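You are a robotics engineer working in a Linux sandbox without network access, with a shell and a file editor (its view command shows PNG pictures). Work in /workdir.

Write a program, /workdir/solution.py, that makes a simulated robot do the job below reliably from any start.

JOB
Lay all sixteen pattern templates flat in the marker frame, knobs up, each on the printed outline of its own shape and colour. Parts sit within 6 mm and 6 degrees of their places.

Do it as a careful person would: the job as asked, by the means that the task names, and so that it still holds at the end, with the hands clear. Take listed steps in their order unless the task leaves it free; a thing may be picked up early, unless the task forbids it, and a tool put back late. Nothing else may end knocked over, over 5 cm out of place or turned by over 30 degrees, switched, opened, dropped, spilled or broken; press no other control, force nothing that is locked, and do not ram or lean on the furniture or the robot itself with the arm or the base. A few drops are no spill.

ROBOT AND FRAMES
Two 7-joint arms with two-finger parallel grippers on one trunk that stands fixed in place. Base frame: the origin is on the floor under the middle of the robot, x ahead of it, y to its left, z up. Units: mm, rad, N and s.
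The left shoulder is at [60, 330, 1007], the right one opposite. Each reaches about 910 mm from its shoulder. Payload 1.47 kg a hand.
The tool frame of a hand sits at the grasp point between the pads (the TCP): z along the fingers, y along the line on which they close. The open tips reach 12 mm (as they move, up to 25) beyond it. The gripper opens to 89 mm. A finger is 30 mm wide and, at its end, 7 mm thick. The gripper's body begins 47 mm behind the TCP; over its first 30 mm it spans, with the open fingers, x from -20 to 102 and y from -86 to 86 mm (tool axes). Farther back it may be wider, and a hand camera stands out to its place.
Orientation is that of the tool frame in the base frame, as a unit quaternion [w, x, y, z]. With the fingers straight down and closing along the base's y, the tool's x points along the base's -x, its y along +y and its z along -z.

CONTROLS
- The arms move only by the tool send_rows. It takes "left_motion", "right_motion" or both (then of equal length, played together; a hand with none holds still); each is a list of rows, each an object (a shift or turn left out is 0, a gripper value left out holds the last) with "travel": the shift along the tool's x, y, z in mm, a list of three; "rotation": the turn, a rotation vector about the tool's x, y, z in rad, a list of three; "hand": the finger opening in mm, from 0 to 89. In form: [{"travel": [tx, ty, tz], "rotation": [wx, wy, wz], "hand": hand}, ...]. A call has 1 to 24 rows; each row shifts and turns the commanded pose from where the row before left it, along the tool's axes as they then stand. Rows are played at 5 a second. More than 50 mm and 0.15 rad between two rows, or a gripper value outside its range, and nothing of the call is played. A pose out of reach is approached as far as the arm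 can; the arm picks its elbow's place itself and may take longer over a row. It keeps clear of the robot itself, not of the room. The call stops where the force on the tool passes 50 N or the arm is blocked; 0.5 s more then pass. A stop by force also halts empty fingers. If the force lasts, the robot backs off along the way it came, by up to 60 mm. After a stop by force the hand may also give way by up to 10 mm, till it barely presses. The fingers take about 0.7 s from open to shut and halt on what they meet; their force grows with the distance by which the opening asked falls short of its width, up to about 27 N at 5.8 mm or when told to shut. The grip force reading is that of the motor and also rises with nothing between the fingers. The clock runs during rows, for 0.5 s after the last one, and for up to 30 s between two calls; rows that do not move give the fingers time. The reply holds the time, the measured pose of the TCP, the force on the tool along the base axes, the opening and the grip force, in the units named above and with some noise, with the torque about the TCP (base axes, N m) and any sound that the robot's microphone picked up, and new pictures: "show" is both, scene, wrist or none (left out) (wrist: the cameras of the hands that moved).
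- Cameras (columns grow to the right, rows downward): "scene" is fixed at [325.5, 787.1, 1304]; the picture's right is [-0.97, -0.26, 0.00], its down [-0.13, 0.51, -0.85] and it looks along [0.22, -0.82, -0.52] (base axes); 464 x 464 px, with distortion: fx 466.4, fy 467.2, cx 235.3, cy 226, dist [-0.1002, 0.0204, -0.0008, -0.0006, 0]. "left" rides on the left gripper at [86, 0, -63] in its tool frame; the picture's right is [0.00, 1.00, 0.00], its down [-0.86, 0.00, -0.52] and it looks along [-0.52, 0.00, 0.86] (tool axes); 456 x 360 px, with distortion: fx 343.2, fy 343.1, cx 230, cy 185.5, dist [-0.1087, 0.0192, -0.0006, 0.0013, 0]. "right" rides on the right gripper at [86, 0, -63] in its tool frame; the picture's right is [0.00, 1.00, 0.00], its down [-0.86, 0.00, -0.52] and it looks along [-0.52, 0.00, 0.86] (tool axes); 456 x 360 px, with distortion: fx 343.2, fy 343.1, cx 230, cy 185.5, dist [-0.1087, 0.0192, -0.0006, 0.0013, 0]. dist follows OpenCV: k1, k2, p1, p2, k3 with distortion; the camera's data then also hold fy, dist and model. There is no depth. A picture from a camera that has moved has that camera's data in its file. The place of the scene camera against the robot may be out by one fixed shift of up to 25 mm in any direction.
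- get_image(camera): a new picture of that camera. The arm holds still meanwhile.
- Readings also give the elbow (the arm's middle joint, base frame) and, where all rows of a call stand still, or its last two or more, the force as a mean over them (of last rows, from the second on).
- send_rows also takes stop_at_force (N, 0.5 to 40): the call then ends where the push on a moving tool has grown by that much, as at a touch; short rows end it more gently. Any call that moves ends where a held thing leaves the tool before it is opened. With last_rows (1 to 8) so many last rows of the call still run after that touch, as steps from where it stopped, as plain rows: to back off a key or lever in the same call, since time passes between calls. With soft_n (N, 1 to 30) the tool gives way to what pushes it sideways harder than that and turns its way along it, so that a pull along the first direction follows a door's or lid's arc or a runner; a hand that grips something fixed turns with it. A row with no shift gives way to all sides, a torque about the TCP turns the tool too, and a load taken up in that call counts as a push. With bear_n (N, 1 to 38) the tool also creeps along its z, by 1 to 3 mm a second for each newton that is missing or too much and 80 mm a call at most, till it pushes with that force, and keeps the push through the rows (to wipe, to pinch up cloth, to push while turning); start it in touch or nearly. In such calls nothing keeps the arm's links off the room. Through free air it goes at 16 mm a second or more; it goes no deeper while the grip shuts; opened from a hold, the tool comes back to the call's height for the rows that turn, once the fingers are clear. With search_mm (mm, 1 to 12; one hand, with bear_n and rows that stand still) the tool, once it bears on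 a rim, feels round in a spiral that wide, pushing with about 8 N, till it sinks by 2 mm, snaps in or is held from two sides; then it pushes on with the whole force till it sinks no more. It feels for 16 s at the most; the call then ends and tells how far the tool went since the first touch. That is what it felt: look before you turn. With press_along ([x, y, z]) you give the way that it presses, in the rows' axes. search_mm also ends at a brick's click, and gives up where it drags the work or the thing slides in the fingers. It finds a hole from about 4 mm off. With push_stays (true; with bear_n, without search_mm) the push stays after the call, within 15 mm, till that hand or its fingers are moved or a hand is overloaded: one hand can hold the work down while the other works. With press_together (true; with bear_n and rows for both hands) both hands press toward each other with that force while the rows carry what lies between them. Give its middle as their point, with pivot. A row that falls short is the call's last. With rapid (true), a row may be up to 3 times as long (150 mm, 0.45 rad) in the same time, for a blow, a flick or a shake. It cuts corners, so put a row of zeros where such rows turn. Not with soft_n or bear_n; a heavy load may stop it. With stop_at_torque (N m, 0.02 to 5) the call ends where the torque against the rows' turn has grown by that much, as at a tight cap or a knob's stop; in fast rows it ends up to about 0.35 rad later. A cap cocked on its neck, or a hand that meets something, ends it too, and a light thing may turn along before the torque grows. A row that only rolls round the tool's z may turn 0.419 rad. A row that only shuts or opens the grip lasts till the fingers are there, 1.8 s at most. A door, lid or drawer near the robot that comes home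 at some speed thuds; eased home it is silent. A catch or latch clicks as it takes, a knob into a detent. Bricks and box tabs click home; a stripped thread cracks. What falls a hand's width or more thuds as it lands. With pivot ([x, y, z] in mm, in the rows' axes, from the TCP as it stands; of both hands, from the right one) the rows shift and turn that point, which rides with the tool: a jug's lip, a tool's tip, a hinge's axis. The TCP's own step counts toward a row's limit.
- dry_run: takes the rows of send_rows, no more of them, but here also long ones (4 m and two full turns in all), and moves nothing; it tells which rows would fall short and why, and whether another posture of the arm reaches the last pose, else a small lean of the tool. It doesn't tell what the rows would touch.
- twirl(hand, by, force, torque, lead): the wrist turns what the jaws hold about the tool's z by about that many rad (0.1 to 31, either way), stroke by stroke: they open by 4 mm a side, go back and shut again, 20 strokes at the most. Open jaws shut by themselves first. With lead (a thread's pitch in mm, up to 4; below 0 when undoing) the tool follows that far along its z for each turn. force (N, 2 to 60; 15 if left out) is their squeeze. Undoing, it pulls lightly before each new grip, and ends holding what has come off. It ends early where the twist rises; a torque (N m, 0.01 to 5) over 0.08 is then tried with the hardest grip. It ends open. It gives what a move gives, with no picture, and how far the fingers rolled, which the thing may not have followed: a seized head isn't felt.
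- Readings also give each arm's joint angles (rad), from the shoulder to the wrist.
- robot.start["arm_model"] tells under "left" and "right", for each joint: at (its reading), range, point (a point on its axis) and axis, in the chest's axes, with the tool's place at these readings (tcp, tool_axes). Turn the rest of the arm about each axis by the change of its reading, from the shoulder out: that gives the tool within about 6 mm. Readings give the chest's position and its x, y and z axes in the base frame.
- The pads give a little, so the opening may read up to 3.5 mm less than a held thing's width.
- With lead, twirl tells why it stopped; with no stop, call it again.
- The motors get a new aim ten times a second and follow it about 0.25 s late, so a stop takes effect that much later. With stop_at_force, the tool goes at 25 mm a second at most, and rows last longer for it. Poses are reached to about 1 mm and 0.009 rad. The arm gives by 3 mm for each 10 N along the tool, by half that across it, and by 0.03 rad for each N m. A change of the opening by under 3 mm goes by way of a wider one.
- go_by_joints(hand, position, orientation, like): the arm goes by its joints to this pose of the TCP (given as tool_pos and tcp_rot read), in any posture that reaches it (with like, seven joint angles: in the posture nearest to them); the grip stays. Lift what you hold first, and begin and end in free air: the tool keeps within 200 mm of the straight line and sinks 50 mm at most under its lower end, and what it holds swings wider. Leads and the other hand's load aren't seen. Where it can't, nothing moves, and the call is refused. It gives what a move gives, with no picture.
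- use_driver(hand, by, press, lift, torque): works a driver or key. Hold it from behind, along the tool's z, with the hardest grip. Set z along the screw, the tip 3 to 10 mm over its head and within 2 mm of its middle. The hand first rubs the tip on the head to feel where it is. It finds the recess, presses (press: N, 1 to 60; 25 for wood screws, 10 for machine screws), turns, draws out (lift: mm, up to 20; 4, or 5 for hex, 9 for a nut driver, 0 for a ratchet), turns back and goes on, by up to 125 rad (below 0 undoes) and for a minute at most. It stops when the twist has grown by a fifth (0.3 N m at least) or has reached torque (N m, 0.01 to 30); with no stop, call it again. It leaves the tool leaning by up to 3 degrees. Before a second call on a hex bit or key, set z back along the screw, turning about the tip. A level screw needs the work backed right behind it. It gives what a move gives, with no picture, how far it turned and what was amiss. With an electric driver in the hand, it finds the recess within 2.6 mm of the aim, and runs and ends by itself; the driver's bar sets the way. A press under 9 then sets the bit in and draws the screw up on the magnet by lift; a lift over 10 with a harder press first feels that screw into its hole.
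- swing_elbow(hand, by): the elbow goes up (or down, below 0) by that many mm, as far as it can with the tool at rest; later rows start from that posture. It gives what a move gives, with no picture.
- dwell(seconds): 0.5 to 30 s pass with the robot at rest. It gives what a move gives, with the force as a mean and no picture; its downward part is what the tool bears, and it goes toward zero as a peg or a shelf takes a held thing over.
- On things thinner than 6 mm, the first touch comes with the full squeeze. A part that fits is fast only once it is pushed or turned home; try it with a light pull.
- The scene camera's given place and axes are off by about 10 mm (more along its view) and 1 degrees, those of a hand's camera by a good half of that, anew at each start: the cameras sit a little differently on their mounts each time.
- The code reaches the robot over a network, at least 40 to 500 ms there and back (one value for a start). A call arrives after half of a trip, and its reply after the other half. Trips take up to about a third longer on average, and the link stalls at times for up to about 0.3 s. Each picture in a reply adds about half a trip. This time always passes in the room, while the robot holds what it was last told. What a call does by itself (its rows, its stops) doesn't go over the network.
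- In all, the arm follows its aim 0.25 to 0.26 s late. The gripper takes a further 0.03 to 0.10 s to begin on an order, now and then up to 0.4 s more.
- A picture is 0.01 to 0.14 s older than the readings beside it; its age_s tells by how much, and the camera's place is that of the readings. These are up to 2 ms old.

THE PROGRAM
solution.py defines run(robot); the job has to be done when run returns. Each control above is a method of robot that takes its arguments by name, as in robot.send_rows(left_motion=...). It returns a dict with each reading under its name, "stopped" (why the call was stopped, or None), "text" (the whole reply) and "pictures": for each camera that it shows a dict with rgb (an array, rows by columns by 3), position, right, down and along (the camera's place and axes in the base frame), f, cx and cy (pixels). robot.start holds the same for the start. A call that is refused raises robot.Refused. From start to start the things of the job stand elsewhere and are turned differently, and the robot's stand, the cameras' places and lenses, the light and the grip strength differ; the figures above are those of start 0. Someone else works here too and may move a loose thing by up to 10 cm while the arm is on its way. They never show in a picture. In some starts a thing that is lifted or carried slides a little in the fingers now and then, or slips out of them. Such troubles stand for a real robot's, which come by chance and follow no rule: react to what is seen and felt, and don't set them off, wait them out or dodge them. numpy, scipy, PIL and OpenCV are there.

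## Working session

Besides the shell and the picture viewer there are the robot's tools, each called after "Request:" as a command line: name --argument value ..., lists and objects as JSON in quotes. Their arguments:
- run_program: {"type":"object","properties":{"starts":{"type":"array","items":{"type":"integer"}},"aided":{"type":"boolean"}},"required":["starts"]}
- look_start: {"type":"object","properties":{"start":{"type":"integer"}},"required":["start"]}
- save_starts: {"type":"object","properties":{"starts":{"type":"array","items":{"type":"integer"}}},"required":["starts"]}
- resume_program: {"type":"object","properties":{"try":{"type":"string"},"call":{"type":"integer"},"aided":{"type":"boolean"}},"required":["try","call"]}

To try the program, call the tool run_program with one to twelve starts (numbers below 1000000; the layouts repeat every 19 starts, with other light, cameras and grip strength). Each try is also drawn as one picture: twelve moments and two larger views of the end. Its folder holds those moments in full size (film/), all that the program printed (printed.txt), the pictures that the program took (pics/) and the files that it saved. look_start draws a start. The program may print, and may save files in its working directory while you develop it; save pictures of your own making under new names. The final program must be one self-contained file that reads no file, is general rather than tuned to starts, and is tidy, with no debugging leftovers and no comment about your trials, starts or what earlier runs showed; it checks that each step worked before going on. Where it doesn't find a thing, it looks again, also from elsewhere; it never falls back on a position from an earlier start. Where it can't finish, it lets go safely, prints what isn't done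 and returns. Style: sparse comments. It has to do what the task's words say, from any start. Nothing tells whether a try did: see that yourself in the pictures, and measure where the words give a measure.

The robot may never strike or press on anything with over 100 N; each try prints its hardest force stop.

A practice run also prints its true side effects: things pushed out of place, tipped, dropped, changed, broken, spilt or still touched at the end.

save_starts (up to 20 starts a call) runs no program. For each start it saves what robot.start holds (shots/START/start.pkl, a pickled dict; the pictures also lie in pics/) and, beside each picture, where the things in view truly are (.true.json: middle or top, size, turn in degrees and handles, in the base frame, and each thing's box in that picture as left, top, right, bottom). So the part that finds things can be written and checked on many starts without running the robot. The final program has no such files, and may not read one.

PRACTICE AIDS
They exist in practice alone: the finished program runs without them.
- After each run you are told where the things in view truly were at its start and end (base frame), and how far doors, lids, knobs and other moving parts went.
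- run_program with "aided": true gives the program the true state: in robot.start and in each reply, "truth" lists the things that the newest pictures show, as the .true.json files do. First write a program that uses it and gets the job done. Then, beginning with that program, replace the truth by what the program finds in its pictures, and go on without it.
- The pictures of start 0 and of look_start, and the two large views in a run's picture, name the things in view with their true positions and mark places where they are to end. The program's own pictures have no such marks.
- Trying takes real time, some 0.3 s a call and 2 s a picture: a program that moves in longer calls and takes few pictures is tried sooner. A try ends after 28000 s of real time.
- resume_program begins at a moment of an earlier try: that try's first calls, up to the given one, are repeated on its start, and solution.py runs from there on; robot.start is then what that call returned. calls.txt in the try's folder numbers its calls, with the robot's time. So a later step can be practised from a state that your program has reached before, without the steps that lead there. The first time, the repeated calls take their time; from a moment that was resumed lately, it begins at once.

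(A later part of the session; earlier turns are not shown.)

View /workdir/tabs.png

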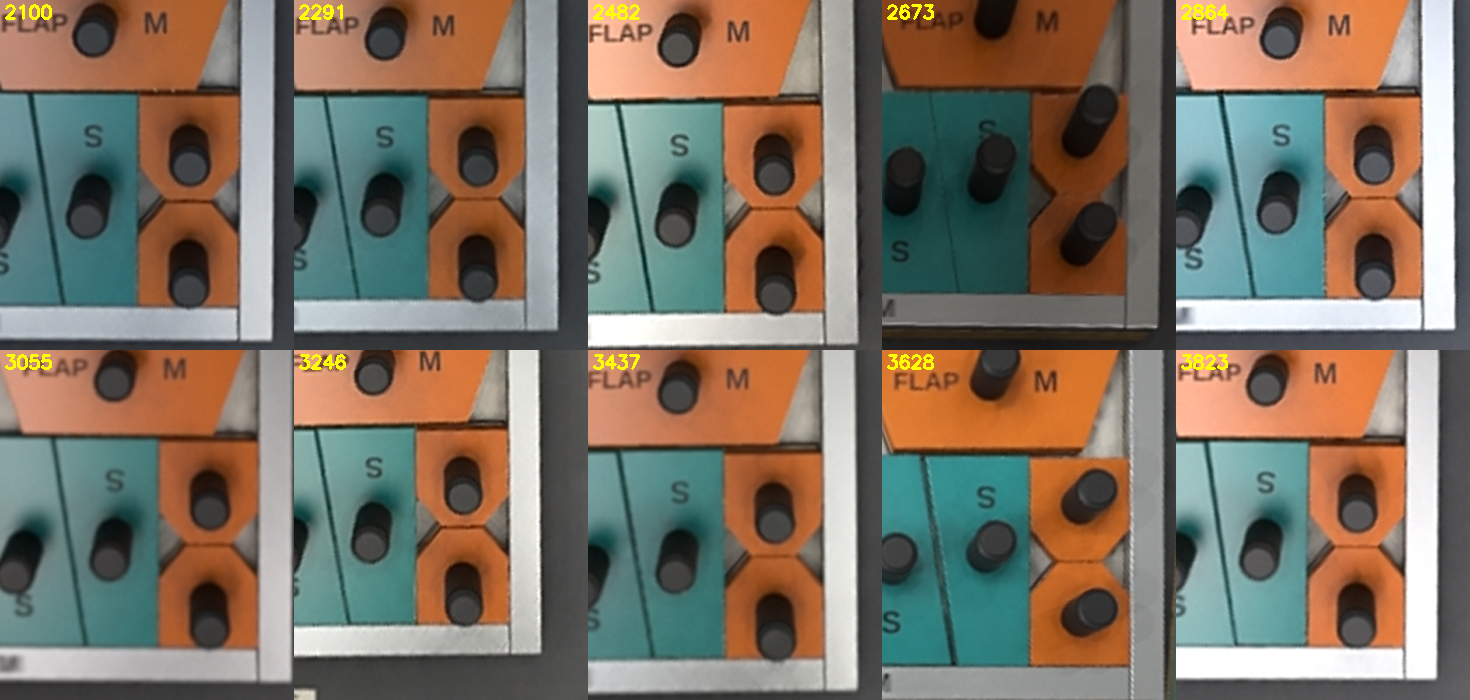

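View /workdir/runs/022_start3055/film.png

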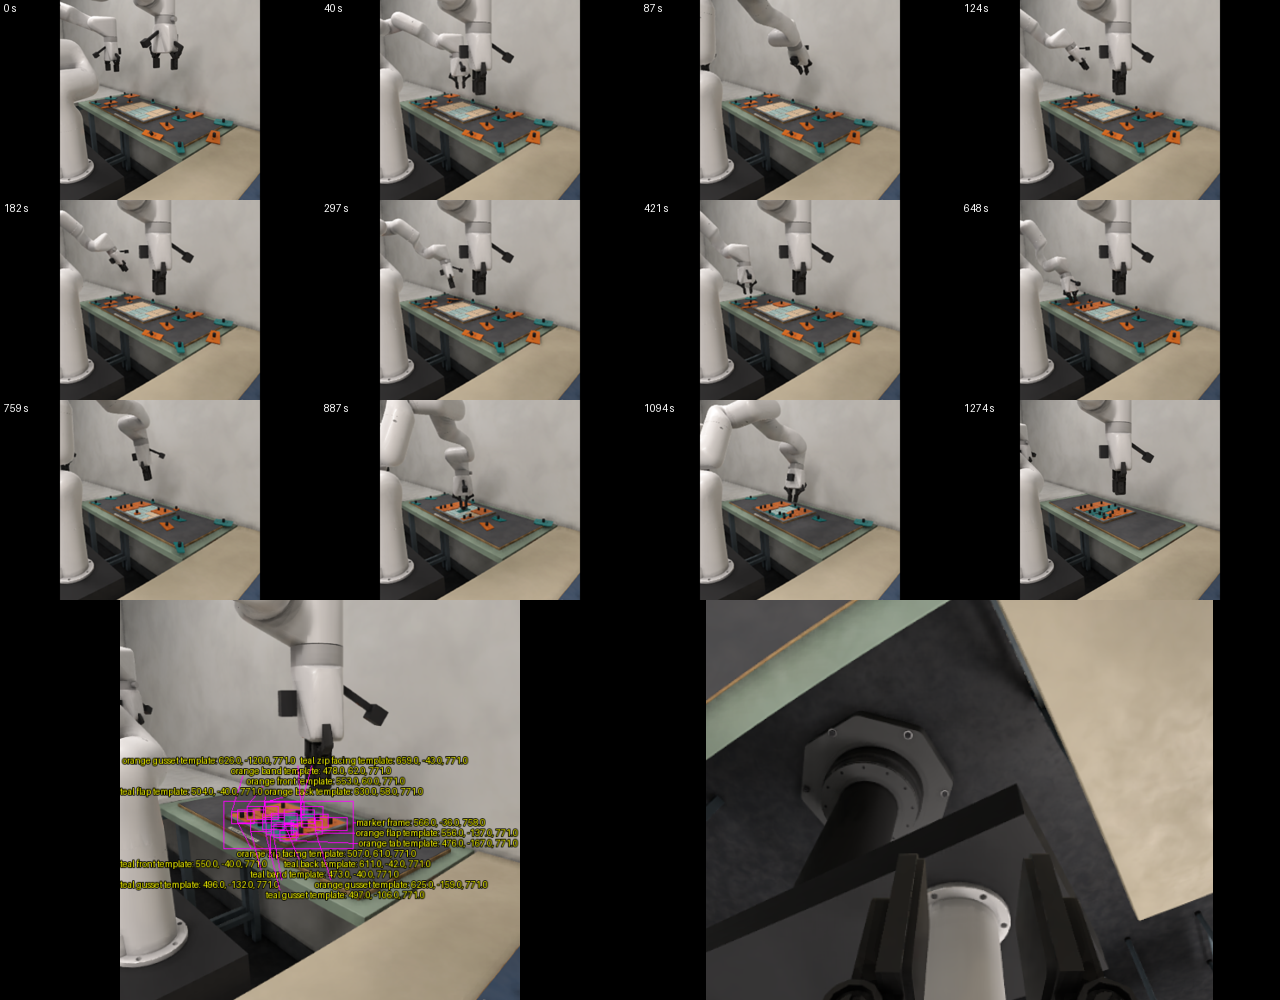

